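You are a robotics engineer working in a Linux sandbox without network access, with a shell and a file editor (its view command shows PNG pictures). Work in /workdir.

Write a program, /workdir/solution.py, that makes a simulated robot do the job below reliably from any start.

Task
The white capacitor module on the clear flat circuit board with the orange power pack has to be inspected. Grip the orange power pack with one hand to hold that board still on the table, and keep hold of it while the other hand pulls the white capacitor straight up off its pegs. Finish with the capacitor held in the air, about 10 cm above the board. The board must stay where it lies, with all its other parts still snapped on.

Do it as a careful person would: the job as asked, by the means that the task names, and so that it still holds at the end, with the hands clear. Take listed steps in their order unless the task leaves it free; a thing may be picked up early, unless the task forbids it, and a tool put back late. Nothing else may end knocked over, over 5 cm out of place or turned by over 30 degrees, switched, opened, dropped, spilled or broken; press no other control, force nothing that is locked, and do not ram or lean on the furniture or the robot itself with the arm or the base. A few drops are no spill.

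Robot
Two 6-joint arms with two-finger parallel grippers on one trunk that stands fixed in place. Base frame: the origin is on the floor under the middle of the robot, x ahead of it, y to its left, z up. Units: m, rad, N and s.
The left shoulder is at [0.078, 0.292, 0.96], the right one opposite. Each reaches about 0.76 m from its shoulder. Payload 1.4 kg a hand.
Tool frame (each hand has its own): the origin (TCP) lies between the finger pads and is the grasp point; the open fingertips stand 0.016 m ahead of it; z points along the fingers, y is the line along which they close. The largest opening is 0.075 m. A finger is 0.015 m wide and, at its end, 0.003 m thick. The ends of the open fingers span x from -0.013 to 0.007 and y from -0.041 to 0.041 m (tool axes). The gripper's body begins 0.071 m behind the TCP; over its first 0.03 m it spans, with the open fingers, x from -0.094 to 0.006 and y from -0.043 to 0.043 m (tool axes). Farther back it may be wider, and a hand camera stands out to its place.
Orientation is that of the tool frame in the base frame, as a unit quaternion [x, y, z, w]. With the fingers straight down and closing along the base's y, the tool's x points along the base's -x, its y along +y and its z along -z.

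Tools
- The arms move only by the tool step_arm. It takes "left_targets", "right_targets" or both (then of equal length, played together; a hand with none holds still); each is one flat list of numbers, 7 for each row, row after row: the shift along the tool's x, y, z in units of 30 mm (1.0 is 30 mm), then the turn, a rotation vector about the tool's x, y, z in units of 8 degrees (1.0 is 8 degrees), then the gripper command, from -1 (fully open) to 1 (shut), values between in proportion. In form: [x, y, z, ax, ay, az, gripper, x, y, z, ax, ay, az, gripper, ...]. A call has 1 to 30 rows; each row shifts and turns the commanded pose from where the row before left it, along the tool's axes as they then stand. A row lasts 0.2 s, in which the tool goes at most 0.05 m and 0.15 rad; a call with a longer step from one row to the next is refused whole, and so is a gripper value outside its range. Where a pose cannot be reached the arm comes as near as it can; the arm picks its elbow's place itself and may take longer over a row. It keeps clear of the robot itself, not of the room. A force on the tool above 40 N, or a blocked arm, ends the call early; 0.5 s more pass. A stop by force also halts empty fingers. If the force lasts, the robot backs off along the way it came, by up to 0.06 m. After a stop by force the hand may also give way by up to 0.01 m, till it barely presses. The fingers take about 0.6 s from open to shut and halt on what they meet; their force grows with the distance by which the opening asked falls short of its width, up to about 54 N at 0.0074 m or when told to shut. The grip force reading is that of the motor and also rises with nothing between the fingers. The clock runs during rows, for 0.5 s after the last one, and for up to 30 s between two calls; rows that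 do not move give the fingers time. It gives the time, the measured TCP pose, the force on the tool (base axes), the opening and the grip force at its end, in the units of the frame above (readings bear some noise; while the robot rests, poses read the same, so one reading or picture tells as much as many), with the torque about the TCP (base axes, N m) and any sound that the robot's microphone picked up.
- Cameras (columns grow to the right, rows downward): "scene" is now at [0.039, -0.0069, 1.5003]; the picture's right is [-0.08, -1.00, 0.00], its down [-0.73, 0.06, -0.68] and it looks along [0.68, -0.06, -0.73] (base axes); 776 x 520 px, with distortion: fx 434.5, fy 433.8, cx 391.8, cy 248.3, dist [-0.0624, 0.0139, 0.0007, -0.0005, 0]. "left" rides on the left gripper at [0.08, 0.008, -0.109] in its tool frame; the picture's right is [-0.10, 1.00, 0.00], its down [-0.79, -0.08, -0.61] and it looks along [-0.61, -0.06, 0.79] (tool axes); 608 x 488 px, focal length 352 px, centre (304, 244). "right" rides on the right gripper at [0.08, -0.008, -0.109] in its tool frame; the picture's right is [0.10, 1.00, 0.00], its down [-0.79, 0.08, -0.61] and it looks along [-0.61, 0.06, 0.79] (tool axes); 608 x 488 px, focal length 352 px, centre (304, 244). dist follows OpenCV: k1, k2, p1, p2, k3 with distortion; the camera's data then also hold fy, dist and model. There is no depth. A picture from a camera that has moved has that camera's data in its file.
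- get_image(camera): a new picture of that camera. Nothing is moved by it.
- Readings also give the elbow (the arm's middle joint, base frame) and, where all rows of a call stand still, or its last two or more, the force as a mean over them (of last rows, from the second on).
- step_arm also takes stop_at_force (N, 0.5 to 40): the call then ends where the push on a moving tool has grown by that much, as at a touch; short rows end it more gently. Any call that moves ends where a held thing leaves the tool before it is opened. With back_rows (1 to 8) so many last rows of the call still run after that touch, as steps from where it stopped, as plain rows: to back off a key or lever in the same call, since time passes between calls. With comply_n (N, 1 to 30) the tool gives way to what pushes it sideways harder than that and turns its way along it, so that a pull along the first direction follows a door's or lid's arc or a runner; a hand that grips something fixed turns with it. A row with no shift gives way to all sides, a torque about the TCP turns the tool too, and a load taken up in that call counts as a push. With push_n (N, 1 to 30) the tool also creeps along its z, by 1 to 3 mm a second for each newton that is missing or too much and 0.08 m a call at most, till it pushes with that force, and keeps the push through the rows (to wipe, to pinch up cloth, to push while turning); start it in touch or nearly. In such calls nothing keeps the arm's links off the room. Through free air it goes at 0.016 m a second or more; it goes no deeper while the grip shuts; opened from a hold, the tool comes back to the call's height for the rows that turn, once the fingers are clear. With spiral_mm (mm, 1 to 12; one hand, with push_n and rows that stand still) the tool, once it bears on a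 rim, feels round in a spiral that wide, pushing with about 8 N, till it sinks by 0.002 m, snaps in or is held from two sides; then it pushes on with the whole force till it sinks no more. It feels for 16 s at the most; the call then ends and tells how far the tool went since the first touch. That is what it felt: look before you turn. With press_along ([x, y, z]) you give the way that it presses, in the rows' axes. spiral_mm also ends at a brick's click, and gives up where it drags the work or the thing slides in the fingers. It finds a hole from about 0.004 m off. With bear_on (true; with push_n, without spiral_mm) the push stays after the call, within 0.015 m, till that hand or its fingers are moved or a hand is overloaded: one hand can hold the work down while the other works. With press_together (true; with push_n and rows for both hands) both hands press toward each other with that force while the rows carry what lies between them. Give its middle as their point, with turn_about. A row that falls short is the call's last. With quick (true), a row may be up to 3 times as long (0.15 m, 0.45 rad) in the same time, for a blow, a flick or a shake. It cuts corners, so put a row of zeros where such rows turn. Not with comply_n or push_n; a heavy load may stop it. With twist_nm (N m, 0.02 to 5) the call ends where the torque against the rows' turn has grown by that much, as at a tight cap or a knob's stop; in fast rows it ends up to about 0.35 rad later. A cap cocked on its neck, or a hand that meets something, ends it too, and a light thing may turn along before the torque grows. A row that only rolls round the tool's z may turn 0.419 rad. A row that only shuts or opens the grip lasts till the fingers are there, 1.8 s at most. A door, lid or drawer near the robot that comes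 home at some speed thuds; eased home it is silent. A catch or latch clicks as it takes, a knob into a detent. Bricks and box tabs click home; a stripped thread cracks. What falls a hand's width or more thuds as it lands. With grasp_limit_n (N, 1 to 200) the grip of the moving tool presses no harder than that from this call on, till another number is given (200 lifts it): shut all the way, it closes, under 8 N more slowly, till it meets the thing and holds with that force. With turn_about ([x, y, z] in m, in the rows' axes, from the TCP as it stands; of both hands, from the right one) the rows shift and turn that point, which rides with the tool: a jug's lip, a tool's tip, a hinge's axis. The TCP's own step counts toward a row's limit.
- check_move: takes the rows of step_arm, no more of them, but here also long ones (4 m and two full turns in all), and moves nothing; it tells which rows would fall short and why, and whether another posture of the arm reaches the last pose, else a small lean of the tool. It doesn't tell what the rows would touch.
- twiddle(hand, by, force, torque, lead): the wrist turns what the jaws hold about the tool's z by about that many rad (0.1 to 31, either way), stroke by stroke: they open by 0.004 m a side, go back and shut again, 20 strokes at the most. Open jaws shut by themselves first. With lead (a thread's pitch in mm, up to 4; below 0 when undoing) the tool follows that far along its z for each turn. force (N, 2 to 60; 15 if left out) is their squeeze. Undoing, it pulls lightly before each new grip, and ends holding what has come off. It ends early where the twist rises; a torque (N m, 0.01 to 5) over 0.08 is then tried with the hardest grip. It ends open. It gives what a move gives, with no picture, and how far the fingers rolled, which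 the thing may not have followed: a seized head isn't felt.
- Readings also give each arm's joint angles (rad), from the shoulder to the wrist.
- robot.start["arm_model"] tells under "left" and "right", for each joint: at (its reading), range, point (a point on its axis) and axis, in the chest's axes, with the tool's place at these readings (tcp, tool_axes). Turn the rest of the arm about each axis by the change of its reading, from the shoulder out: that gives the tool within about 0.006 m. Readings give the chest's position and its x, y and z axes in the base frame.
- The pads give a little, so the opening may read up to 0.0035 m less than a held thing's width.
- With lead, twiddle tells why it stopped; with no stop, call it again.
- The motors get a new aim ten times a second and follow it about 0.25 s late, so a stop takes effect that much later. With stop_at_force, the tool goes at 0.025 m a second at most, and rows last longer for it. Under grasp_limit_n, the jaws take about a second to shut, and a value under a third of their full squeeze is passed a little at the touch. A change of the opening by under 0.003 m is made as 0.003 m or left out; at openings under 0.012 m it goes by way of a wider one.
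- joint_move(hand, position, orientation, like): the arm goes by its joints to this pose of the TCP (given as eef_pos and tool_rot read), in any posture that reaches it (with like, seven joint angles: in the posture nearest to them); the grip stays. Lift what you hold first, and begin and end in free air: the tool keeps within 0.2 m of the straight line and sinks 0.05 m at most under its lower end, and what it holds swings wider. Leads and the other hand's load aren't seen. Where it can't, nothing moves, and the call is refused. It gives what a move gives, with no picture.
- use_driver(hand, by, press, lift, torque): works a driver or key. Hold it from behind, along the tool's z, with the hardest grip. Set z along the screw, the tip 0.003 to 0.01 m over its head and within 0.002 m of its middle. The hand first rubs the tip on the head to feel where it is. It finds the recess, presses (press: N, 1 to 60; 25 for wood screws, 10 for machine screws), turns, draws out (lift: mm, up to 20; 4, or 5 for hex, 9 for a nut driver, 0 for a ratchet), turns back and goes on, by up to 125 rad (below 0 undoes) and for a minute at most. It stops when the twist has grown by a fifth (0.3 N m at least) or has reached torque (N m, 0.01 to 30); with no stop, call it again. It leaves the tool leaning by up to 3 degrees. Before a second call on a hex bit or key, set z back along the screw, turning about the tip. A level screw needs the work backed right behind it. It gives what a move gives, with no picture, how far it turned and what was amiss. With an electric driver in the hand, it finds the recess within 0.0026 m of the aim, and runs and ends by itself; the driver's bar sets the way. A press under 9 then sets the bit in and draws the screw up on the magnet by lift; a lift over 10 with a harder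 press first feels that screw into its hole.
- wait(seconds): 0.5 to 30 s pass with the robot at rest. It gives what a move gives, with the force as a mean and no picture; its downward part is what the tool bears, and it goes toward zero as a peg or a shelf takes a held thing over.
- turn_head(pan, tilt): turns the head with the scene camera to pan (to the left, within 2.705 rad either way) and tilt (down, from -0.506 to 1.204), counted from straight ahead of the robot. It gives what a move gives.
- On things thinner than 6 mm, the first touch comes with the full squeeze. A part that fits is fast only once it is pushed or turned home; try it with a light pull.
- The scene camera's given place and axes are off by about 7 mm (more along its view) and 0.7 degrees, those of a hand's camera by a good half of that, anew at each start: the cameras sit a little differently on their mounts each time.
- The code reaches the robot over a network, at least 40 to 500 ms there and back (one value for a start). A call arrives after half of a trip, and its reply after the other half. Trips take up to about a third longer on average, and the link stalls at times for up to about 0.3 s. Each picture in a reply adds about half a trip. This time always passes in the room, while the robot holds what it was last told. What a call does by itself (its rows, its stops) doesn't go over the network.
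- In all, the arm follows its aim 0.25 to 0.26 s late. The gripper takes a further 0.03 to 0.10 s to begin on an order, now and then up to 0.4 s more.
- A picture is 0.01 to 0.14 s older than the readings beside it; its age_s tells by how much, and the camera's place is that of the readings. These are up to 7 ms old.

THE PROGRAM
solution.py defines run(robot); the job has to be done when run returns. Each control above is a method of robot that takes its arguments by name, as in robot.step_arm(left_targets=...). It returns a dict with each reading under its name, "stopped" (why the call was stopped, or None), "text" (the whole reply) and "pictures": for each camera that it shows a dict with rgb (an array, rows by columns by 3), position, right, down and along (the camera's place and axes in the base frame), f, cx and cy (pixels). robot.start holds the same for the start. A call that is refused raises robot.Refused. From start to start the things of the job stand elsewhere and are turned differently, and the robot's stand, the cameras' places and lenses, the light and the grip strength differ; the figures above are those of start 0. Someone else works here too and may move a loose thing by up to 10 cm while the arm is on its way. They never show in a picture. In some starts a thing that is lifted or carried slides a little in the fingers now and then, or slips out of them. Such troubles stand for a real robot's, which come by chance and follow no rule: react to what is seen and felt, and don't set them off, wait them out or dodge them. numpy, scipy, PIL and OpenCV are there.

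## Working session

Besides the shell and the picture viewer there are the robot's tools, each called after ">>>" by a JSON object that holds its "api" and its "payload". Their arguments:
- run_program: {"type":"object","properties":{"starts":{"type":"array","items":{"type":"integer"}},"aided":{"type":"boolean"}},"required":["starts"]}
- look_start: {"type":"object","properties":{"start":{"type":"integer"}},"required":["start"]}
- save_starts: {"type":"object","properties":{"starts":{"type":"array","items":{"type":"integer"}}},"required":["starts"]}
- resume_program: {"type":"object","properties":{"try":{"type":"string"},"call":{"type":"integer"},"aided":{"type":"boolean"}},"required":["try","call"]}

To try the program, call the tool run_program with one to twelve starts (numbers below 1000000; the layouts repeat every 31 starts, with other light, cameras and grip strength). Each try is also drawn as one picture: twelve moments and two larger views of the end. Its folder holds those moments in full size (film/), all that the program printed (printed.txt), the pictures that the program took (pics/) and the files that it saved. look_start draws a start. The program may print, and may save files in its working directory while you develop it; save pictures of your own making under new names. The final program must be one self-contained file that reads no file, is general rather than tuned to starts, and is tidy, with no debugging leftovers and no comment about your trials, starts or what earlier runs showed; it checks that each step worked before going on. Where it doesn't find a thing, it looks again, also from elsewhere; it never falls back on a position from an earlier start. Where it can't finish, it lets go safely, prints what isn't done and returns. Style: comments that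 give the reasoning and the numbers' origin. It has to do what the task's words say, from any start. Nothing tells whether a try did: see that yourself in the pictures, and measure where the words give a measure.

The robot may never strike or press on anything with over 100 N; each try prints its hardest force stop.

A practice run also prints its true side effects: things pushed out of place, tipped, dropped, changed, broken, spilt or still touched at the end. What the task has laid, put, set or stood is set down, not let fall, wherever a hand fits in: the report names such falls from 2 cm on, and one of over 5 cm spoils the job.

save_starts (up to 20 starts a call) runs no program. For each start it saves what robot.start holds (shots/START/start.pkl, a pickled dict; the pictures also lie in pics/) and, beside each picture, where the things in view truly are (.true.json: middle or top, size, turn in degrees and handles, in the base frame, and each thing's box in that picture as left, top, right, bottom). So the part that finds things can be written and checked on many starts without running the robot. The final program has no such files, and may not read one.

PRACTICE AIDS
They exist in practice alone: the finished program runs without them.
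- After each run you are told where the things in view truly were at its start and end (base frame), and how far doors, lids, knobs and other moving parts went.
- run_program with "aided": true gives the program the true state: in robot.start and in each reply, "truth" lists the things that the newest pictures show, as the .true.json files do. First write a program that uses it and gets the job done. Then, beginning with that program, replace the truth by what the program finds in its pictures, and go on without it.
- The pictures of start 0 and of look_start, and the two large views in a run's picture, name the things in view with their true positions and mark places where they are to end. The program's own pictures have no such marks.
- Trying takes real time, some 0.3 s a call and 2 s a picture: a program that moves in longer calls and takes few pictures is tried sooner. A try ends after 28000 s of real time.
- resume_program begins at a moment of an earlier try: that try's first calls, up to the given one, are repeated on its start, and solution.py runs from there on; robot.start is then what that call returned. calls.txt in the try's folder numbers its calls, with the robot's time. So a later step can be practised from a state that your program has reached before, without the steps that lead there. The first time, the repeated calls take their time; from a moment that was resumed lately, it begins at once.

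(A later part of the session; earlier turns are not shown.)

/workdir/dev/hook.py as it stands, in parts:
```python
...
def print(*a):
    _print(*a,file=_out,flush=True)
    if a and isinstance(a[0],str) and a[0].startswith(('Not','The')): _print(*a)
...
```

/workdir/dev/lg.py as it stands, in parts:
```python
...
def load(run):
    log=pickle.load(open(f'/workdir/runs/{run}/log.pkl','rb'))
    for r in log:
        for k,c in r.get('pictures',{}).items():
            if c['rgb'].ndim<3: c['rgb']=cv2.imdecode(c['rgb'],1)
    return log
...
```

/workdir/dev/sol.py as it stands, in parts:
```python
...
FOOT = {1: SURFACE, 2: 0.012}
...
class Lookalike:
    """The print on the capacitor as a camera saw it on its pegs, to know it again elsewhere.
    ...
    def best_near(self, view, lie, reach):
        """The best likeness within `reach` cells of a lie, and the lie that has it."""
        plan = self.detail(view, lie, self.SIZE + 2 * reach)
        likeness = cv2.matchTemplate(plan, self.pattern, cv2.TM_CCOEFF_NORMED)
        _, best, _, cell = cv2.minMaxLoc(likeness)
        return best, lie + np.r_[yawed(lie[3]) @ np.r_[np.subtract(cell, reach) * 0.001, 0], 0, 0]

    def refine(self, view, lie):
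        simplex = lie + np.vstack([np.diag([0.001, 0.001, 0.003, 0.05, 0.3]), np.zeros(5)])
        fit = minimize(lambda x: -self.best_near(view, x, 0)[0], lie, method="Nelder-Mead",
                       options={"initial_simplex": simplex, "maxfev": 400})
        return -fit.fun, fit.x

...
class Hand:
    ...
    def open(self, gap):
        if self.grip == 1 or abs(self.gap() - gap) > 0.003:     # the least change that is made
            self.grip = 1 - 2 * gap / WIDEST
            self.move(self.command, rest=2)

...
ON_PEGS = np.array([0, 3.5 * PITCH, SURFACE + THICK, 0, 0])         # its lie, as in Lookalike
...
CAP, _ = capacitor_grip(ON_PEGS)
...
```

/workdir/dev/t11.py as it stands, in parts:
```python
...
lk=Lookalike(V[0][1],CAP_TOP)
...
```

```bash
cd /workdir; sed -n 760,945p dev/sol.py; cat dev/hook.py; cat dev/mkres.py; cat dev/e9.py
```

```text
        waiting = {self.holder: np.array([-0.12, -0.21, 0.12]), self.puller: np.array([-0.04, 0.21, 0.12])}
        for offset in ([0, 0, 0], [0.02, 0.04, 0.02], [0, -0.04, 0.04], [0.02, 0.08, 0], [0, -0.08, 0.06]):
            goals = {}
            for hand, place in waiting.items():
                place = place + np.multiply(offset, [1, np.sign(place[1]), 1])
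                hand.plan_lean(place)
                goals[hand] = hand.goal(place)
            self.link.move(goals)
            waiting = {hand: place for hand, place in waiting.items() if not hand.calibrate()}
            if not waiting:
                return
        raise GiveUp("a hand's camera does not show its fingertips")

    def hover(self):
        """Bring both hands over their parts, following the board if it has been moved."""
        for _ in range(5):
            self.holder.plan_lean(PACK, PACK + HOVER)
            self.puller.plan_lean(CAP, CAP + LIFT)
            self.link.move({self.holder: self.holder.goal(PACK + HOVER),
                            self.puller: self.puller.goal(CAP + HOVER)}, rest=2)
            seeing = [hand for hand in self.hands if hand.look()]
            if not seeing:
                self.find_board()
                continue
            for hand in self.hands:
                if hand not in seeing:
                    hand.origin, hand.yaw = seeing[0].origin, seeing[0].yaw
            if len(seeing) == 2 and self.holder.is_at(PACK + HOVER, 0.025):
                self.holder.plan_lean(PACK, above(PACK, 0.055))
                self.puller.plan_lean(CAP, CAP + LIFT)
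                return
        raise GiveUp("the hands' cameras get no steady view of the board")

    def descend(self, hand, place, opening, tolerance, looking=True):
        """Lower the open fingers round a part, looking twice on the way."""
        if not hand.move(hand.goal(above(place, 0.055)), step=0.01, rest=2):
            return False
        for height, slack in ((0.055, 0.006), (0.032, 0.003)):
            hand.settle(above(place, height), [2 * slack, slack, 2 * slack], step=0.005, tries=3)
            # Between two looks the readings drift by a few millimetres; more means the board moved.
            before = hand.tip()
            if looking and not (hand.look(tilt_doubt=0.01) and hand.is_at(before, 0.01)):
                return False
            if not hand.is_at(above(place, height), 4 * slack):
                return False
            hand.open(opening)
        return hand.settle(place, tolerance, step=0.004, tries=8)

    def back_off(self, hand):
        """Open a little and rise clear of the parts."""
        if hand.grip == 1:
            hand.bear(0.003)                    # or the hand would drop as it opens
            hand.open(min(hand.gap() + 0.008, WIDEST))
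        if hand.tip()[2] < 0.04:
            hand.rise(0.03, step=0.005)
        clear = above(hand.tip(), 0.1) + [HOVER[0], 0, 0]
        hand.plan_lean(clear)
        hand.move(hand.goal(clear), step=0.01)

    def hold_pack(self):
        hand, unsnapped = self.holder, self.link.unsnapped
        for _ in range(4):
            self.hover()
            if self.descend(hand, PACK, PACK_OPENING, [0.003, 0.0015, 0.002]):
                hand.bear(0.004)                # or the jaws' stir would let the arm sink further
                hand.squeeze(10)
                if hand.holds(PACK_GAP):
                    # 3 N downwards pin the board to the table; a light grip spares the snaps.
                    hand.bear(0.016)
                    hand.squeeze(15)
            if self.link.unsnapped > unsnapped:
                raise GiveUp("the power pack has come off its snaps, so it cannot hold the board")
            if hand.holds(PACK_GAP) and hand.is_at(PACK, 0.008):
                return
            self.back_off(hand)
        raise GiveUp("the power pack could not be gripped")

    def release_pack(self):
        if self.holder.grip == 1:
            self.back_off(self.holder)

    def grip_capacitor(self, lie, choice):
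        """With the board held, shut the other hand on the capacitor; False if that fails."""
        hand = self.puller
        place, swing = capacitor_grip(lie)
        if place[1] < 0.04:                     # it has fallen so near that the hands would meet
            self.release_pack()
        elif not self.holder.holds(PACK_GAP):
            self.release_pack()
            self.hold_pack()
        seated = np.linalg.norm(place - CAP) < 0.003 and abs(swing) < 0.05
        if seated:
            place = CAP
            if not hand.look():
                return False
            self.lookalike = self.lookalike or Lookalike(hand.view, ON_PEGS)
        else:
            place, hand.swing = roomy_places(place, swing)[choice], swing
        hand.plan_lean(place, place + LIFT)
        # From over a loose capacitor the board may be out of sight. The readings serve for those
        # few centimetres, since the fingers draw a loose part to their middle.
        if not self.descend(hand, place, CAP_OPENING, [0.003, 0.001 if seated else 0.002, 0.003], seated):
            return False
        if seated:
            hand.open(CAP_WIDTH)                # both pads touch before either presses
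        hand.bear(0.0135, place[2])             # the tips go down to what it lies on
        hand.squeeze(6, 20, 200)
        return (hand.holds(CAP_GAP) and hand.is_at(place, 0.008)
                and (self.holder.holds(PACK_GAP) or not seated))

    def find_capacitor(self):
        """Look for the capacitor from over its pegs, then from higher up and from either side."""
        hand = self.puller
        hand.swing = 0.0
        hand.open(WIDEST)
        for offset in ([0, 0, 0], [-0.03, 0, 0.05], [-0.02, 0.06, 0.03], [-0.06, -0.02, 0.02], [0.03, 0.02, 0.02]):
            hand.plan_lean(CAP + HOVER + offset)
            hand.move(hand.goal(CAP + HOVER + offset), step=0.02, rest=2)
            lie = self.lookalike.find(hand.view, CAP + offset) if hand.look(BARE_BOARD) else None
            if lie is not None:
                return lie
        raise GiveUp("the capacitor slipped out of the fingers and is nowhere to be seen")

    def lift(self):
        """Pull the capacitor straight up to its height; False if it doesn't come along."""
        hand = self.puller
        self.taken_from = hand.tip()
        hand.rise(0.02, step=0.003)
        # The tips are now 20 mm above the board, unless the board has come up with them.
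        if hand.holds(CAP_GAP) and hand.look(BARE_BOARD, 0.01) and hand.tip()[2] < self.taken_from[2] + 0.008:
            return False
        straight_up = above(self.taken_from, SURFACE + LIFT[2])
        over_board = np.clip(straight_up, [-0.07, -0.11, 0], [0.07, 0.11, 1])
        for place in (straight_up, over_board):
            if not hand.holds(CAP_GAP):
                return False
            hand.settle(place, [0.006, 0.006, 0.004])
            hand.look(BARE_BOARD, 0.01)
        return hand.holds(CAP_GAP) and hand.is_at(over_board, [0.03, 0.03, 0.012])

    def release_capacitor(self):
        """Set down what the hand holds where it was taken from, and go clear."""
        hand = self.puller
        if hand.holds(CAP_GAP) and hand.tip()[2] > self.taken_from[2] + 0.005:
            hand.settle(self.taken_from + [0, 0, 0.02], 0.003)
            hand.settle(self.taken_from, 0.003, step=0.003, tries=3)
        self.back_off(hand)

    def take_capacitor(self):
        """Pull the capacitor off and hold it up; if it slips out, find it and pick it up again."""
        lie = ON_PEGS
        for choice in (0, 0, 1, 2, 0, 1, 2, 3):
            if self.grip_capacitor(lie, choice) and self.lift():
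                self.release_pack()
                if self.puller.holds(CAP_GAP):
                    return
            self.release_capacitor()
            if self.lookalike:
                lie = self.find_capacitor()
        raise GiveUp("the capacitor could not be gripped and lifted")

    def let_go(self):
        """Leave everything lying and both hands clear of the board."""
        if self.puller.view:
            self.release_capacitor()
        if self.holder.view:
            self.back_off(self.holder)


def run(robot):
    job = Job(robot)
    try:
        job.find_board()
        job.calibrate()
        job.hold_pack()
        job.take_capacitor()
    except GiveUp as reason:
        print(f"Not done: the capacitor is not held up for inspection, because {reason}.")
        try:
            job.let_go()
        except GiveUp as trouble:
            print(f"The hands could not be taken clear: {trouble}.")
    else:
        if job.link.unsnapped > 1:
            print("Not done: another part was heard coming off its snaps, too.")
        print("The capacitor is held 10 cm above the board.")

# ---- development hook ----
import pickle as _pk, traceback as _tb, time as _tm
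np.set_printoptions(precision=1, suppress=True, linewidth=220)
_out=open('trace.txt','w'); _print=print
def print(*a):
    _print(*a,file=_out,flush=True)
    if a and isinstance(a[0],str) and a[0].startswith(('Not','The')): _print(*a)
_LOG=[]; _call=Link.call; _move=Link.move; _look=Hand.look; _fit=fit_board; _run=run; _plan=Hand.plan_lean; _fits=[]
def _c(self,name,**k):
    r=_call(self,name,**k); _LOG.append(dict(r,name=name,args=k))
    if name=='step_arm':
        extra=[l for l in r['text'].split('\n') if not any(l.startswith(p) for p in('clock','left_','right_','chest','head','left joints','right joints'))]
        if extra: print('   !!',len(_LOG)-1,extra)
    return r
def _m(self,goals,**k):
    d=_move(self,goals,**k); r=self.now
    for h in goals:
        _LOG[-1]['cmd_'+h.side]=h.command
        print(len(_LOG)-1,h.side[0].upper(),'tip',h.tip()*1e3 if h.origin is not None else '','lag',(h.pose()[0]-h.command[0])*1e3,'rot',_rot(h),'F',np.array(r[h.side+'_force']),'gap',round(h.gap()*1e3,1),r[h.side+'_gripper_force'],'' if d else 'STOP','t',r['clock'])
    if 'truth' in r and _TRUTH: print('      ',[(t['name'][:5],t['centre'],t['yaw'],t['tilt']) for t in sorted(r['truth'],key=lambda t:t['name']) if t['name'] in('circuit board','capacitor module','power pack')])
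    return d
_TRUTH=True
def _f(*a,**k):
    r=_fit(*a,**k); _fits.append((r[0],round(r[1],2))); return r
def _l(self,*a,**k):
    _fits.clear(); ok=_look(self,*a,**k)
    _LOG[-1]['state']=dict(origin=self.origin,yaw=self.yaw,sag=self.sag,place=self.camera_place,axes=self.camera_axes,ok=ok)
    print('  ',len(_LOG)-1,self.side[0].upper(),'look',ok,_fits,'cal',self.camera_place*1e3,'tip',self.tip()*1e3,'o',self.origin*1e3,'yaw',round(np.degrees(self.yaw),1),'sag',np.degrees(turn_vector(self.sag)))
    return ok
def _p(self,*a,**k):
    _plan(self,*a,**k); print('   lean',self.side,self.lean)
Link.call=_c; Link.move=_m; Hand.look=_l; fit_board=_f; Hand.plan_lean=_p
def run(robot):
    _LOG.append(dict(robot.start))
    try: _run(robot)
    finally:
        for r in _LOG:
            if 'pictures' in r: r['pictures']={k:dict(c,rgb=cv2.imencode('.png',c['rgb'])[1]) for k,c in r['pictures'].items()}
        _pk.dump(_LOG,open('log.pkl','wb'))

def _rot(h):
    if h.origin is None or h.lean is None: return ''
    return np.degrees(turn_vector(yawed(h.yaw+h.swing).T@h.sag@h.pose()[1]@tool_axes(h.lean,h.roll).T))
"""usage: mkres.py RUN CALL BODYFILE -> solution.py that resumes with the state of that moment"""
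import sys,pickle,base64
sys.path.insert(0,'/workdir/dev')
import numpy as np
run,call,body=sys.argv[1],int(sys.argv[2]),open(sys.argv[3]).read()
log=pickle.load(open(f'/workdir/runs/{run}/log.pkl','rb'))
import re
trace=open(f'/workdir/runs/{run}/trace.txt').read().split('\n')
st={'start':{k:log[0][k] for k in ('arm_model','chest axes','chest position')}}
for side in('left','right'):
    d={}
    for r in log[:call+1]:
        if 'cmd_'+side in r: d['command']=r['cmd_'+side]
        if r.get('name')=='step_arm' and side+'_targets' in r['args']: d['grip']=r['args'][side+'_targets'][-1]
        if 'state' in r and r['args']['camera']==side:
            s=r['state']; d.update(origin=s['origin'],yaw=s['yaw'],sag=s['sag'],camera_place=s['place'],camera_axes=s['axes'])
    for l in trace:
        m=re.match(r'(\d+) [LR] ',l)
        if m and int(m.group(1))>call: break
        m=re.match(r'\s+lean '+side+r' (\d+)',l)
        if m: d['lean']=int(m.group(1))
    from scipy.spatial.transform import Rotation
    c0=log[0]['pictures'][side]; R0=Rotation.from_quat(log[0][side+'_tool_rot']).as_matrix()
    d['given_place']=R0.T@(c0['position']-log[0][side+'_eef_pos'])
    st[side]=d
src=open('/workdir/dev/sol.py').read()+open('/workdir/dev/hook.py').read()
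src+=f'''
import base64 as _b
_ST=_pk.loads(_b.b64decode({base64.b64encode(pickle.dumps(st))!r}))
def _job(robot):
    job=Job.__new__(Job); job.link=Link(robot); hs=[]
    for side in('right','left'):
        h=Hand.__new__(Hand); h.link,h.side=job.link,side; h.arm=Kinematics(_ST['start'],side); h.roll=8 if side=='right' else 0; h.swing=0.0; h.view=1; h.__dict__.update(_ST[side]); hs.append(h)
    job.holder,job.puller=job.hands=tuple(hs); job.lookalike=None; job.taken_from=CAP
    if hasattr(job,'begin'): job.begin()
    return job
{body}
def _run(robot): exp(_job(robot))
'''
open('/workdir/solution.py','w').write(src)
_TRUTH=False
def exp(job):
    h=job.puller; rng=np.random.default_rng(SEED); lift=Job.lift; drops=[0]; find=Lookalike.find
    def f(self,view,near):
        t0=_tm.process_time(); r=find(self,view,near)
        _print('find',None if r is None else (r[:3]*1e3,np.degrees(r[3:]),round(self.best_near(view,r,0)[0],2)),round(_tm.process_time()-t0,1),len(_LOG)); return r
    Lookalike.find=f
    def l(self):
        ok=lift(self); _print('lift',ok,len(_LOG),round(h.gap()*1e3,1))
        if ok and drops[0]<N:
            drops[0]+=1
            h.swing=rng.uniform(-1,1)*SW
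            p=CAP+np.r_[rng.uniform(-1,1,2)*OFF,rng.uniform(0.03,0.1)]; h.plan_lean(p); h.lean+=rng.uniform(-1,1)*TILT
            h.move(h.goal(p),rest=1); _print('drop at',h.tip()*1e3,round(np.degrees(h.swing)))
            h.open(0.03); h.squeeze(200)
            return False if drops[0]%2 else True
        return ok
    Job.lift=l
    for k in range(3):
        try:
            job.take_capacitor(); _print('done',job.link.unsnapped); break
        except GiveUp as e: _print('GiveUp',e); job.let_go(); break
```

```bash
cd /workdir; ls runs | tail -5; cat runs/038*/printed.txt | head -40; grep -n "" runs/038*/trace.txt | sed -n '120,200p' | cut -c1-220
```

```text
034_start76
035_start76
036_start76
037_start76
038_start82
lift True 19 21.2
drop at [ -7.2 131.4  62.1] 24
find None 1.9 28
find None 1.6 30
find (array([ -1.3, 131.1,   1.5]), array([40.8, -6.8]), 0.88) 2.0 32
find (array([ 39.6, 215. ,  11.3]), array([42.8,  0.2]), 0.85) 2.1 44
lift True 64 21.2
drop at [-28.7 108.1  41.8] -9
find (array([-20.4, 107. ,  13.8]), array([351.6,  -5. ]), 0.92) 1.9 78
lift True 104 21.2
drop at [-33.2 125.8  99.4] 12
find None 1.4 113
find None 1.4 115
find (array([-38.8, 120.5,  13.9]), array([20.5, -9.7]), 0.9) 1.6 117
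lift True 131 21.2
done 1
120:98 L tip [-1.4 96.1 14.5] lag [ 4.7 -1.4 -1.5] rot [-0.8 -3.  -0. ] F [ 6.4 -1.1 -0.4] gap 21.2 52.8  t 216.8
121:99 L tip [-2.8 97.3 25.2] lag [  3.1  -0.8 -10.8] rot [-0.5 -2.4  0. ] F [ 5.  -2.  -2.1] gap 21.2 53.1  t 219.0
122:   100 L look True [(17, 0.74)] cal [  74.1    6.9 -101.2] tip [-3.4 98.7 25.1] o [596.3 102.2 797.6] yaw 20.9 sag [ 0.1 -1.7  0. ]
123:101 L tip [-15.  107.6 104.2] lag [  1.9   0.3 -10.6] rot [ 0.1 -0.2 -0.1] F [-1.5  0.1 -2. ] gap 21.2 53.1  t 222.2
124:   102 L look True [(30, 0.83)] cal [  74.1    6.9 -101.2] tip [-15.3 107.2 103.9] o [596.4 102.8 797.8] yaw 21.0 sag [-0.  -1.9  0. ]
125:   103 L look True [(30, 0.83)] cal [  74.1    6.9 -101.2] tip [-15.3 107.1 103.8] o [596.4 102.9 797.9] yaw 21.0 sag [-0.  -1.9  0. ]
126:   lean left 20
127:104 L tip [-33.2 125.8  99.4] lag [ 5.1 -2.1 -5.3] rot [-0.3 -0.  -0.1] F [11.6 -3.3  0.5] gap 21.2 52.4  t 225.3
128:   !! 105 ['heard: thud']
129:105 L tip [-33.5 125.4  99. ] lag [ 5.  -2.6 -5.7] rot [-0.2 -0.1 -0.3] F [-0.2  0.   0.7] gap 30.2 0.0  t 227.0
130:106 L tip [-33.6 125.   98.9] lag [ 5.  -3.  -5.8] rot [-0.3 -0.  -0.4] F [ 0.2 -0.3  0.1] gap 0.0 40.5  t 229.7
131:107 L tip [-35.  125.5  91.5] lag [ 3.5 -3.1 -4.4] rot [-0.3 -0.3 -0.1] F [10.  -2.6  0.9] gap 0.0 40.7  t 231.4
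132:108 L tip [-34.9 125.9  90.5] lag [ 3.5 -2.7 -5.4] rot [-0.2 -0.2 -0.1] F [-0.6 -0.8  0. ] gap 8.1 0.1  t 233.3
133:   lean left 18
134:109 L tip [-44.4 125.2  91.2] lag [ 5.3  1.3 -8.8] rot [ 0.1 -0.4  0.2] F [ 2.2  0.  -2. ] gap 8.1 0.0  t 234.5
135:110 L tip [-46.2 125.5  92.1] lag [ 3.6  0.9 -7.9] rot [ 0.3 -0.1 12.4] F [ 0.8  0.4 -1. ] gap 75.0 0.0  t 236.2
136:   lean left 20
137:111 L tip [-15.   95.8  94.6] lag [ 4.1 -0.6  3.1] rot [-0.5 -1.2  0.7] F [-7.1  1.7 -1.2] gap 75.0 0.1  t 237.9
138:   112 L look True [(27, 0.9)] cal [  74.1    6.9 -101.2] tip [-16.   95.9  95.9] o [596.9 102.8 796.6] yaw 20.8 sag [ 0.2 -2.   0. ]
139:   lean left 24
140:113 L tip [-43.4  94.1 135.7] lag [ 6.4 -1.5 -5.8] rot [-0.7 -0.5 -0.1] F [ 4.4 -0.4  0.6] gap 75.0 0.1  t 241.3
141:   114 L look True [(36, 0.92)] cal [  74.1    6.9 -101.2] tip [-43.   93.  136.4] o [596.  103.7 795.9] yaw 20.9 sag [ 0.  -1.7  0. ]
142:   lean left 18
143:115 L tip [-35.8 153.1 115.6] lag [ 4.5 -3.5 -5.9] rot [ 0.2 -0.5  0.5] F [ 4.3 -0.6 -0.2] gap 75.0 0.1  t 244.9
144:   116 L look True [(19, 0.95)] cal [  74.1    6.9 -101.2] tip [-38.  152.4 114.8] o [597.8 105.5 796.5] yaw 21.0 sag [ 0.6 -2.2  0. ]
145:   lean left 24
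146:117 L tip [-37.1 114.3  61.7] lag [ 6.  -2.1  6.8] rot [-1.2 -0.9 -0.1] F [-0.4  1.1  1.3] gap 75.0 0.0  t 249.6
147:118 L tip [-37.3 114.4  61. ] lag [ 5.8 -2.1  6.1] rot [-1.2 -0.9 -0.1] F [-2.1  1.   0.7] gap 36.0 0.1  t 251.3
148:119 L tip [-41.  117.9  30.6] lag [ 7.3 -2.3  4.7] rot [-0.1 -0.1  0.2] F [-1.9  0.4  1.1] gap 36.0 0.0  t 253.4
149:120 L tip [-41.2 117.6   9.5] lag [ 8.7 -2.9  7.1] rot [-0.2 -0.   0.2] F [ 1.  -0.6  1.1] gap 36.0 0.1  t 255.6
150:121 L tip [-41.3 117.5   5. ] lag [ 8.6 -3.  11.4] rot [-0.1 -0.2  0.2] F [-0.6  0.3  3.1] gap 36.0 0.4  t 257.3
151:122 L tip [-39.7 118.2   4.9] lag [ 9.8 -1.9 11.3] rot [ 0.1 -0.8  0.1] F [-1.3  1.2  3.5] gap 21.8 8.9  t 260.8
152:123 L tip [-39.6 118.6   4.9] lag [ 9.8 -1.6 11.3] rot [ 0.3 -0.7  0. ] F [-1.7 -0.6  2.7] gap 21.6 15.9  t 262.3
153:124 L tip [-39.7 118.6   4.9] lag [ 9.7 -1.6 11.3] rot [ 0.3 -0.7  0. ] F [-1.5  1.2  2.4] gap 21.2 52.6  t 263.8
154:125 L tip [-26.5 110.1  15.8] lag [ 4.9 -1.6 -0.5] rot [-1.5 -2.6  0.1] F [-10.1   3.7  -0.6] gap 21.2 52.8  t 266.1
155:126 L tip [-28.4 111.4  25.5] lag [  3.   -1.2 -10.8] rot [-0.5 -2.1  0.3] F [ 0.1  1.2 -1.8] gap 22.4 0.5  t 268.2
156:   127 L look True [(14, 1.0)] cal [  74.1    6.9 -101.2] tip [-29.2 112.3  24.8] o [597.4 103.7 796.9] yaw 20.4 sag [ 0.2 -1.9  0. ]
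157:128 L tip [-38.4 118.5 106.6] lag [ 3.9 -1.5 -9.4] rot [ 0.3 -0.5  0.3] F [-0.8 -0.3 -2.7] gap 21.2 52.5  t 271.4
158:   129 L look True [(16, 1.0)] cal [  74.1    6.9 -101.2] tip [-39.  116.6 107.4] o [597.4 105.7 796. ] yaw 20.6 sag [ 0.6 -1.8  0. ]
159:   130 L look True [(16, 1.0)] cal [  74.1    6.9 -101.2] tip [-39.1 116.2 107.8] o [597.2 105.9 795.7] yaw 20.5 sag [ 0.7 -1.7  0. ]
160:   !! 131 ['stopped in row 7 (right hand): the held thing left the tool; the commanded pose is now the measured one']
161:131 R tip [-74.1 -87.6  18.2] lag [0. 0. 0.] rot [ 0.1 -0.2  0.3] F [ 0.6 -0.1 -1.2] gap 49.5 15.2 STOP t 275.4
162:132 R tip [-73.8 -87.8  18.5] lag [ 0.3 -0.1  0.3] rot [ 0.  -0.2  0.4] F [ 0.2 -0.3 -0.2] gap 57.5 0.0  t 276.9
163:133 R tip [-73.8 -87.8  18.5] lag [-0.3  0.1 -0.3] rot [ 0.  -0.2  0.4] F [0.2 0.3 0.1] gap 57.5 0.1  t 277.8
164:134 R tip [-76. -89.  36.] lag [ -1.6  -1.6 -12.7] rot [-0.3  0.9  0.5] F [ 0.3 -0.2 -2.2] gap 57.5 0.0  t 279.9
165:   lean right 32
166:135 R tip [-91.8 -90.6  93.6] lag [ 0.  -1.7 -6.3] rot [-0.2  0.9  0.1] F [-4.3 -3.3 -1.9] gap 57.5 0.1  t 282.0
```

```bash
cd /workdir; cat dev/t11.py; cat dev/lg.py; cat dev/summ.py
```

```text
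from lg import *
run=sys.argv[1]
log=load(run)
V=[]
for i,r in enumerate(log):
    if 'state' in r and r['args']['camera']=='left' and r['state']['ok']:
        s=r['state']; cam=r['pictures']['left']; ax=np.c_[cam['right'],cam['down'],cam['along']]
        f=locate_board(BARE_BOARD,cam,s['sag']@ax,cam['position'],[s['origin'][2]],(s['origin'],s['yaw']))
        V.append((i,(cam,*f)))
pickle.dump(V,open(f'/tmp/V_{run}.pkl','wb'))
print([i for i,_ in V])
lk=Lookalike(V[0][1],CAP_TOP)
ims=[cv2.cvtColor(v[0]['rgb'],cv2.COLOR_RGB2BGR) for i,v in V if i in map(int,sys.argv[2:])]
cv2.imwrite('/tmp/a.png',np.hstack([cv2.resize(im[:300,180:520],None,fx=0.9,fy=0.9) for im in ims]))
import sys,pickle; sys.path.insert(0,'/workdir/dev')
import sol
from sol import *
np.set_printoptions(precision=1, suppress=True, linewidth=200)
def load(run):
    log=pickle.load(open(f'/workdir/runs/{run}/log.pkl','rb'))
    for r in log:
        for k,c in r.get('pictures',{}).items():
            if c['rgb'].ndim<3: c['rgb']=cv2.imdecode(c['rgb'],1)
    return log
def looks(log):
    for i,r in enumerate(log):
        if 'state' in r:
            side=r['args']['camera']; s=r['state']; cam=r['pictures'][side]
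            c0=log[0]['pictures'][side]; R0=Rotation.from_quat(log[0][side+'_tool_rot']).as_matrix(); nom=R0.T@(c0['position']-log[0][side+'_eef_pos'])
            Rm=np.c_[cam['right'],cam['down'],cam['along']]@s['axes'].T; p=cam['position']-Rm@nom; true=s['sag']@Rm
            last=[q for q in log[:i] if side+'_eef_pos' in q][-1]; s['creep']=p-last[side+'_eef_pos']
            yield i,side,cam,true@s['axes'],p+true@s['place'],s
import sys,glob,re
for d in sorted(glob.glob('runs/'+sys.argv[1]+'_*')):
    L=open(d+'/trace.txt').read().split('\n'); out=[]
    for i,l in enumerate(L):
        if '!!' in l:
            m=re.search(r'(\d+) ([LR]) tip \[(.*?)\].*gap ([\d.]+) ([\d.]+)',L[i+1])
            out.append(l.strip()[3:70]+(f' {m.group(2)} w={m.group(3).split()[2]} gap={m.group(4)} f={m.group(5)}' if m else ''))
        if l.startswith('Not'): out.append(l)
    print(d[5:],'calls',max(int(m.group(1)) for l in L for m in [re.match(r'\s*(\d+) [LR]',l)] if m),' | '.join(out))
```

```bash
cd /workdir/dev; sed -i '/^lk=Lookalike/d' t11.py; cat > t13.py <<'E'
from lg import *
log=load(sys.argv[1])
ims=[cv2.cvtColor(log[int(i)]['pictures']['left']['rgb'],cv2.COLOR_RGB2BGR) for i in sys.argv[2:]]
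ims=[cv2.resize(im,None,fx=0.7,fy=0.7,interpolation=cv2.INTER_AREA) for im in ims]
rows=[np.hstack(ims[i:i+3]) for i in range(0,len(ims),3)]
cv2.imwrite('/tmp/b.png',np.vstack(rows))
E
python3 t13.py 038_start82 27 29 31 112 114 116; cd ..; grep -hE "^[0-9]+ L tip.*gap 2[12]\.[0-9] [0-9]\.[0-9] " runs/0[123]*/trace.txt | awk '{print}' | grep -vE "tip \[[^]]* +[0-9]\.[0-9]?\]" | head
```

```text
25 L tip [-1.4 98.2  5. ] lag [ 2.8 -2.3 10.6] F [ 0.8 -0.8  3.5] gap 22.2 5.4  t 40.3
25 L tip [-3.6 98.3  5. ] lag [ 1.8 -1.3 12.4] F [-2.3  1.   2.6] gap 21.9 8.7  t 44.3
27 L tip [-1.9 97.1  5. ] lag [ 2.3 -2.1 11.8] F [0.1 0.4 4.2] gap 21.9 7.0  t 41.2
26 L tip [-2.2 97.   4. ] lag [ 4.7 -1.  11.9] F [-0.9  1.   3.8] gap 22.1 4.1  t 50.1
26 L tip [-3.5 97.2  8. ] lag [ 1.2 -3.3  7.3] F [-0.4  0.7  3.1] gap 22.3 1.1  t 34.9
36 L tip [-3.8 97.7  4. ] lag [-2.4 -1.9 11. ] F [ 3.  -2.3  5.9] gap 22.2 1.6  t 58.9
37 L tip [-3.9 97.7  4. ] lag [-2.5 -1.9 11. ] F [-0.1  0.4  4.8] gap 22.2 4.1  t 61.9
26 L tip [-2.9 98.   5. ] lag [ 1.2 -2.1 12. ] rot [-0.3 -0.3  0.3] F [ 0.5 -0.4  4.7] gap 22.2 2.0  t 42.3
30 L tip [-2.5 97.9  7. ] lag [ 2.4 -0.7  6.7] rot [-0.4  0.  -0. ] F [ 0.1 -1.7  2.4] gap 22.2 1.5  t 48.7
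10 L tip [-3.  97.6  5. ] lag [ 2.1 -2.8 12. ] rot [-0.2  0.3  0. ] F [ 3.1 -2.9  4.9] gap 21.8 5.4  t 42.8
```

View /tmp/b.png

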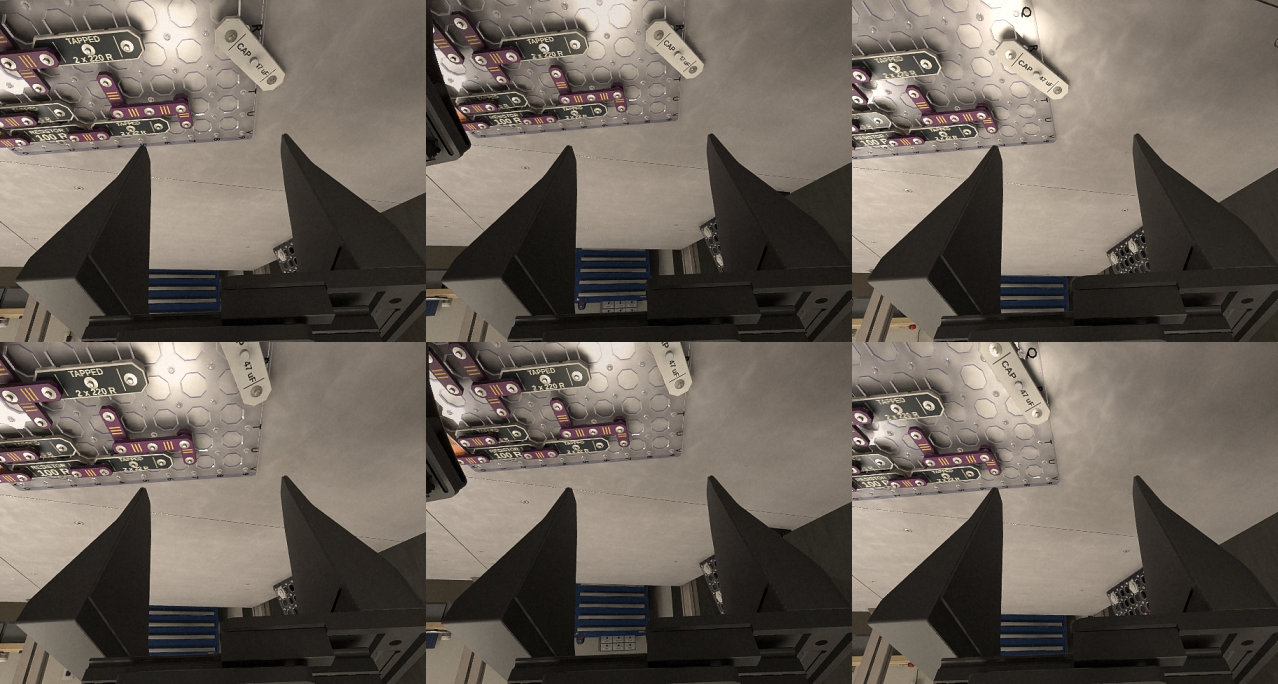

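```bash
cd /workdir/dev; python3 t11.py 038_start82 27; cat > t14.py <<'E'
from lg import *
V=dict(pickle.load(open('/tmp/V_038_start82.pkl','rb')))
k0=min(V); lk=Lookalike(V[k0],ON_PEGS)
for i in (27,29,31,43,77,112,114,116):
    if i not in V: continue
    view=V[i]
    rough=[lk.best_near(view,np.r_[CAP[:2],FOOT[2],s,0],130) for s in np.radians(np.arange(0,360,4))]
    rough.sort(key=lambda m:-m[0])
    print(i)
    for sc,lie in rough[:6]:
        s2,l2=lk.refine(view,lie)
        print('   ',round(sc,2),lie[:3]*1e3,np.degrees(lie[3:]),'->',round(s2,2),l2[:3]*1e3,np.degrees(l2[3:]))
E
python3 t14.py
```

```text
[1, 3, 6, 15, 17, 18, 27, 29, 31, 43, 77, 80, 100, 102, 103, 112, 114, 116, 127, 129, 130]
27
    0.44 [ -7.3 133.1  12. ] [40.  0.] -> 0.53 [ -7.2 132.9  10.9] [41.1 -1.4]
    0.42 [81.8 61.  12. ] [268.   0.] -> 0.47 [81.9 60.4 12. ] [268.7   9.4]
    0.41 [40.  98.5 12. ] [88.  0.] -> 0.45 [40.7 98.6 11.1] [ 87.8 -13.6]
    0.4 [-75.7  67.7  12. ] [160.   0.] -> 0.42 [-76.   67.7  12.7] [161.9   1.9]
    0.4 [ -7.6 133.4  12. ] [44.  0.] -> 0.55 [ -7.  132.9  11. ] [ 40.4 -11.9]
    0.4 [82.4 89.  12. ] [272.   0.] -> 0.44 [82.6 89.  11.6] [270.    5.3]
29
    0.47 [ -7.3 133.1  12. ] [40.  0.] -> 0.53 [ -7.  132.9  11.2] [40.9  3.4]
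    0.45 [81.9 35.  12. ] [268.   0.] -> 0.47 [82.1 34.9 11.9] [269.    5.8]
    0.43 [ -7.6 133.4  12. ] [44.  0.] -> 0.55 [ -6.1 132.9   9.8] [40.5 -4.4]
    0.43 [82.4  1.  12. ] [92.  0.] -> 0.43 [82.8  0.9 11.7] [91.1 -3.6]
    0.42 [82.4 89.  12. ] [272.   0.] -> 0.48 [82.5 88.6 11.8] [269.5   5.6]
    0.42 [40.  97.5 12. ] [88.  0.] -> 0.46 [40.7 97.8 11.4] [87.4 -4.6]
31
    0.46 [ -8.1 132.4  12. ] [40.  0.] -> 0.63 [ -7.2 132.8  10.3] [41.7  3.6]
    0.44 [ -7.6 133.4  12. ] [44.  0.] -> 0.88 [ -1.1 131.1   1.2] [40.8 -5.5]
    0.43 [ 82.8 -23.1  12. ] [88.  0.] -> 0.45 [ 83.1 -23.2  11.9] [89.3 -1.2]
    0.42 [ 82.1 -16.1  12. ] [268.   0.] -> 0.47 [ 82.1 -15.6  12.3] [269.2  -2.8]
    0.39 [83.3  4.  12. ] [92.  0.] -> 0.42 [83.5  3.4 11.7] [90.8 -0.5]
    0.39 [-125.5  151.4   12. ] [168.   0.] -> 0.39 [-125.3  151.3   13.9] [167.6  -4.1]
43
    0.79 [ 39.1 214.6  12. ] [44.  0.] -> 0.89 [ 42.  216.6   8.9] [42.9  0.6]
    0.65 [ 38.9 214.9  12. ] [40.  0.] -> 0.83 [ 39.2 214.7  11.8] [42.9  0.2]
    0.46 [ 38.7 215.7  12. ] [48.  0.] -> 0.89 [ 42.2 216.7   8.7] [43.   0.3]
    0.44 [81.8 61.  12. ] [268.   0.] -> 0.47 [81.8 61.1 11.7] [268.9   7.5]
    0.41 [ 81.1 -18.1  12. ] [272.   0.] -> 0.46 [ 81.7 -18.2  11.5] [269.8  -0.2]
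    0.4 [40.  98.5 12. ] [88.  0.] -> 0.46 [39.9 98.3 11.7] [89.3 -9.8]
77
    0.73 [-18.9 107.2  12. ] [352.   0.] -> 0.92 [-20.4 107.   13.8] [351.6  -4.6]
    0.58 [-19.6 106.4  12. ] [348.   0.] -> 0.92 [-20.4 107.   13.9] [351.6  -4.6]
    0.58 [-19.4 107.1  12. ] [356.   0.] -> 0.92 [-20.5 107.   14.1] [351.6  -4.3]
    0.44 [81.9 36.  12. ] [268.   0.] -> 0.46 [82.1 35.5 11.9] [269.1   2.6]
    0.41 [ 81.8 -24.1  12. ] [88.  0.] -> 0.45 [ 81.8 -24.4  12.3] [89.4 -0.6]
    0.41 [82.4 89.  12. ] [272.   0.] -> 0.45 [82.4 88.7 11.9] [270.5   5.5]
112
    0.51 [-37.5 119.9  12. ] [20.  0.] -> 0.6 [-37.4 120.5  11.7] [19.4 -6.3]
    0.49 [-37.5 120.6  12. ] [16.  0.] -> 0.6 [-37.2 120.6  11.3] [19.2 -9.4]
    0.43 [81.9 36.  12. ] [268.   0.] -> 0.48 [81.5 35.5 12.1] [269.2   0.6]
    0.42 [ 81.8 -25.1  12. ] [88.  0.] -> 0.44 [ 82.  -24.9  12. ] [88.9 -2.6]
    0.39 [81.3 34.9 12. ] [272.   0.] -> 0.48 [81.5 35.5 12.1] [269.1   1.1]
    0.39 [ 82.7 108.   12. ] [92.  0.] -> 0.45 [ 83.5 108.1  11.3] [ 89.5 -13.1]
114
    0.54 [-37.5 119.9  12. ] [20.  0.] -> 0.61 [-37.4 120.4  11.8] [19.8 -9.4]
    0.49 [-37.5 120.6  12. ] [16.  0.] -> 0.61 [-37.4 120.4  11.9] [19.3 -9.6]
    0.45 [81.9 35.  12. ] [268.   0.] -> 0.47 [82.  34.6 11.9] [269.1   6.5]
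    0.41 [-37.5 119.2  12. ] [24.  0.] -> 0.61 [-37.2 120.5  11.4] [19.9 -8.4]
    0.41 [82.5 54.  12. ] [88.  0.] -> 0.44 [82.8 53.8 12. ] [89.9 -6.4]
    0.4 [82.4 88.  12. ] [272.   0.] -> 0.45 [82.5 88.3 11.7] [269.9   6.1]
116
    0.66 [-37.8 120.8  12. ] [20.  0.] -> 0.9 [-39.  120.6  14. ] [20.5 -9.3]
    0.64 [-37.9 120.1  12. ] [24.  0.] -> 0.9 [-39.1 120.6  14.2] [ 20.4 -10.2]
    0.52 [-38.2 119.4  12. ] [16.  0.] -> 0.86 [-37.8 120.   11.5] [20.5 -9.9]
    0.42 [ 82.8 -23.1  12. ] [88.  0.] -> 0.44 [ 82.9 -23.3  11.8] [88.9 -0.1]
    0.42 [ 82.7 117.   12. ] [268.   0.] -> 0.44 [ 82.9 116.7  12.1] [268.6   5. ]
    0.41 [-79.8 161.4  12. ] [176.   0.] -> 0.43 [-79.7 161.2  11.8] [175.8   4.1]
```

```bash
cd /workdir/dev; python3 t13.py 038_start82 18 100 102 127 129 130; cd ..; sed -n 125,132p runs/038_start82/calls.txt | cut -c1-250; python3 - <<'E'
import pickle
log=pickle.load(open('runs/038_start82/log.pkl','rb'))
for i in (126,131): print(log[i]['text'][:1200]); print('---')
E
```

```text
125 227.0 s step_arm
126 229.7 s step_arm
127 231.4 s step_arm
128 233.3 s step_arm
129 234.5 s step_arm
130 236.2 s step_arm
131 237.9 s step_arm
132 238.1 s get_image
clock: 268.2
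left_eef_pos: [0.5297, 0.198, 0.8388]
left_tool_rot: [-0.348, 0.914, 0.079, 0.193]
left_force: [0.1, 1.2, -1.8]
left_moment: [-0.05, -0.06, -0.01]
left_finger_gap: 0.0224
left_gripper_force: 0.5
left_joint angles: [0.264, 0.78, 0.0, 1.299, 0.829, 1.923, 0.948]
left_elbow: [0.2589, 0.2461, 1.148]
right_eef_pos: [0.5539, -0.0063, 0.8309]
right_tool_rot: [-0.196, 0.938, -0.027, 0.286]
right_force: [-0.4, 1.5, 3.9]
right_moment: [-0.05, 0.09, 0.01]
right_finger_gap: 0.0534
right_gripper_force: 13.1
right_joint angles: [0.602, 1.014, 0.0, 0.967, 0.635, 1.834, 0.12]
right_elbow: [0.2611, -0.1617, 1.099]
left joints allow a turn about the tool's z of: [1.396, -1.047]
chest position: [-0.0, -0.0, 0.96]
chest axes: [[1.0, 0.0, 0.0001], [0.0, 1.0, 0.0], [-0.0001, 0.0, 1.0]]
head pan, tilt: [0.229, 0.843]
---
clock: 275.4
left_eef_pos: [0.5192, 0.2004, 0.9204]
left_tool_rot: [-0.342, 0.918, 0.081, 0.182]
left_force: [0.4, 0.3, 0.1]
left_moment: [0.02, 0.02, 0.04]
left_finger_gap: 0.0212
left_gripper_force: 53.4
left_joint angles: [0.262, 0.705, 0.0, 1.096, 1.127, 1.913, 0.937]
left_elbow: [0.2449, 0.251, 1.161]
right_eef_pos: [0.5532, -0.0063, 0.8334]
right_tool_rot: [-0.196, 0.939, -0.028, 0.283]
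right_force: [0.6, -0.1, -1.2]
right_moment: [-0.02, 0.01, 0.0]
right_finger_gap: 0.0495
right_gripper_force: 15.2
right_joint angles: [0.602, 1.016, 0.0, 0.949, 0.656, 1.833, 0.12]
right_elbow: [0.2611, -0.161, 1.0992]
right joints allow a turn about the tool's z of: [1.92, -2.094]
chest position: [0.0001, -0.0, 0.96]
chest axes: [[1.0, 0.0, 0.0], [0.0, 1.0, 0.0], [0.0, 0.0, 1.0]]
head pan, tilt: [0.229, 0.843]
stopped in row 7 (right hand): the held thing left the tool; the commanded pose is now the measured one
---
```

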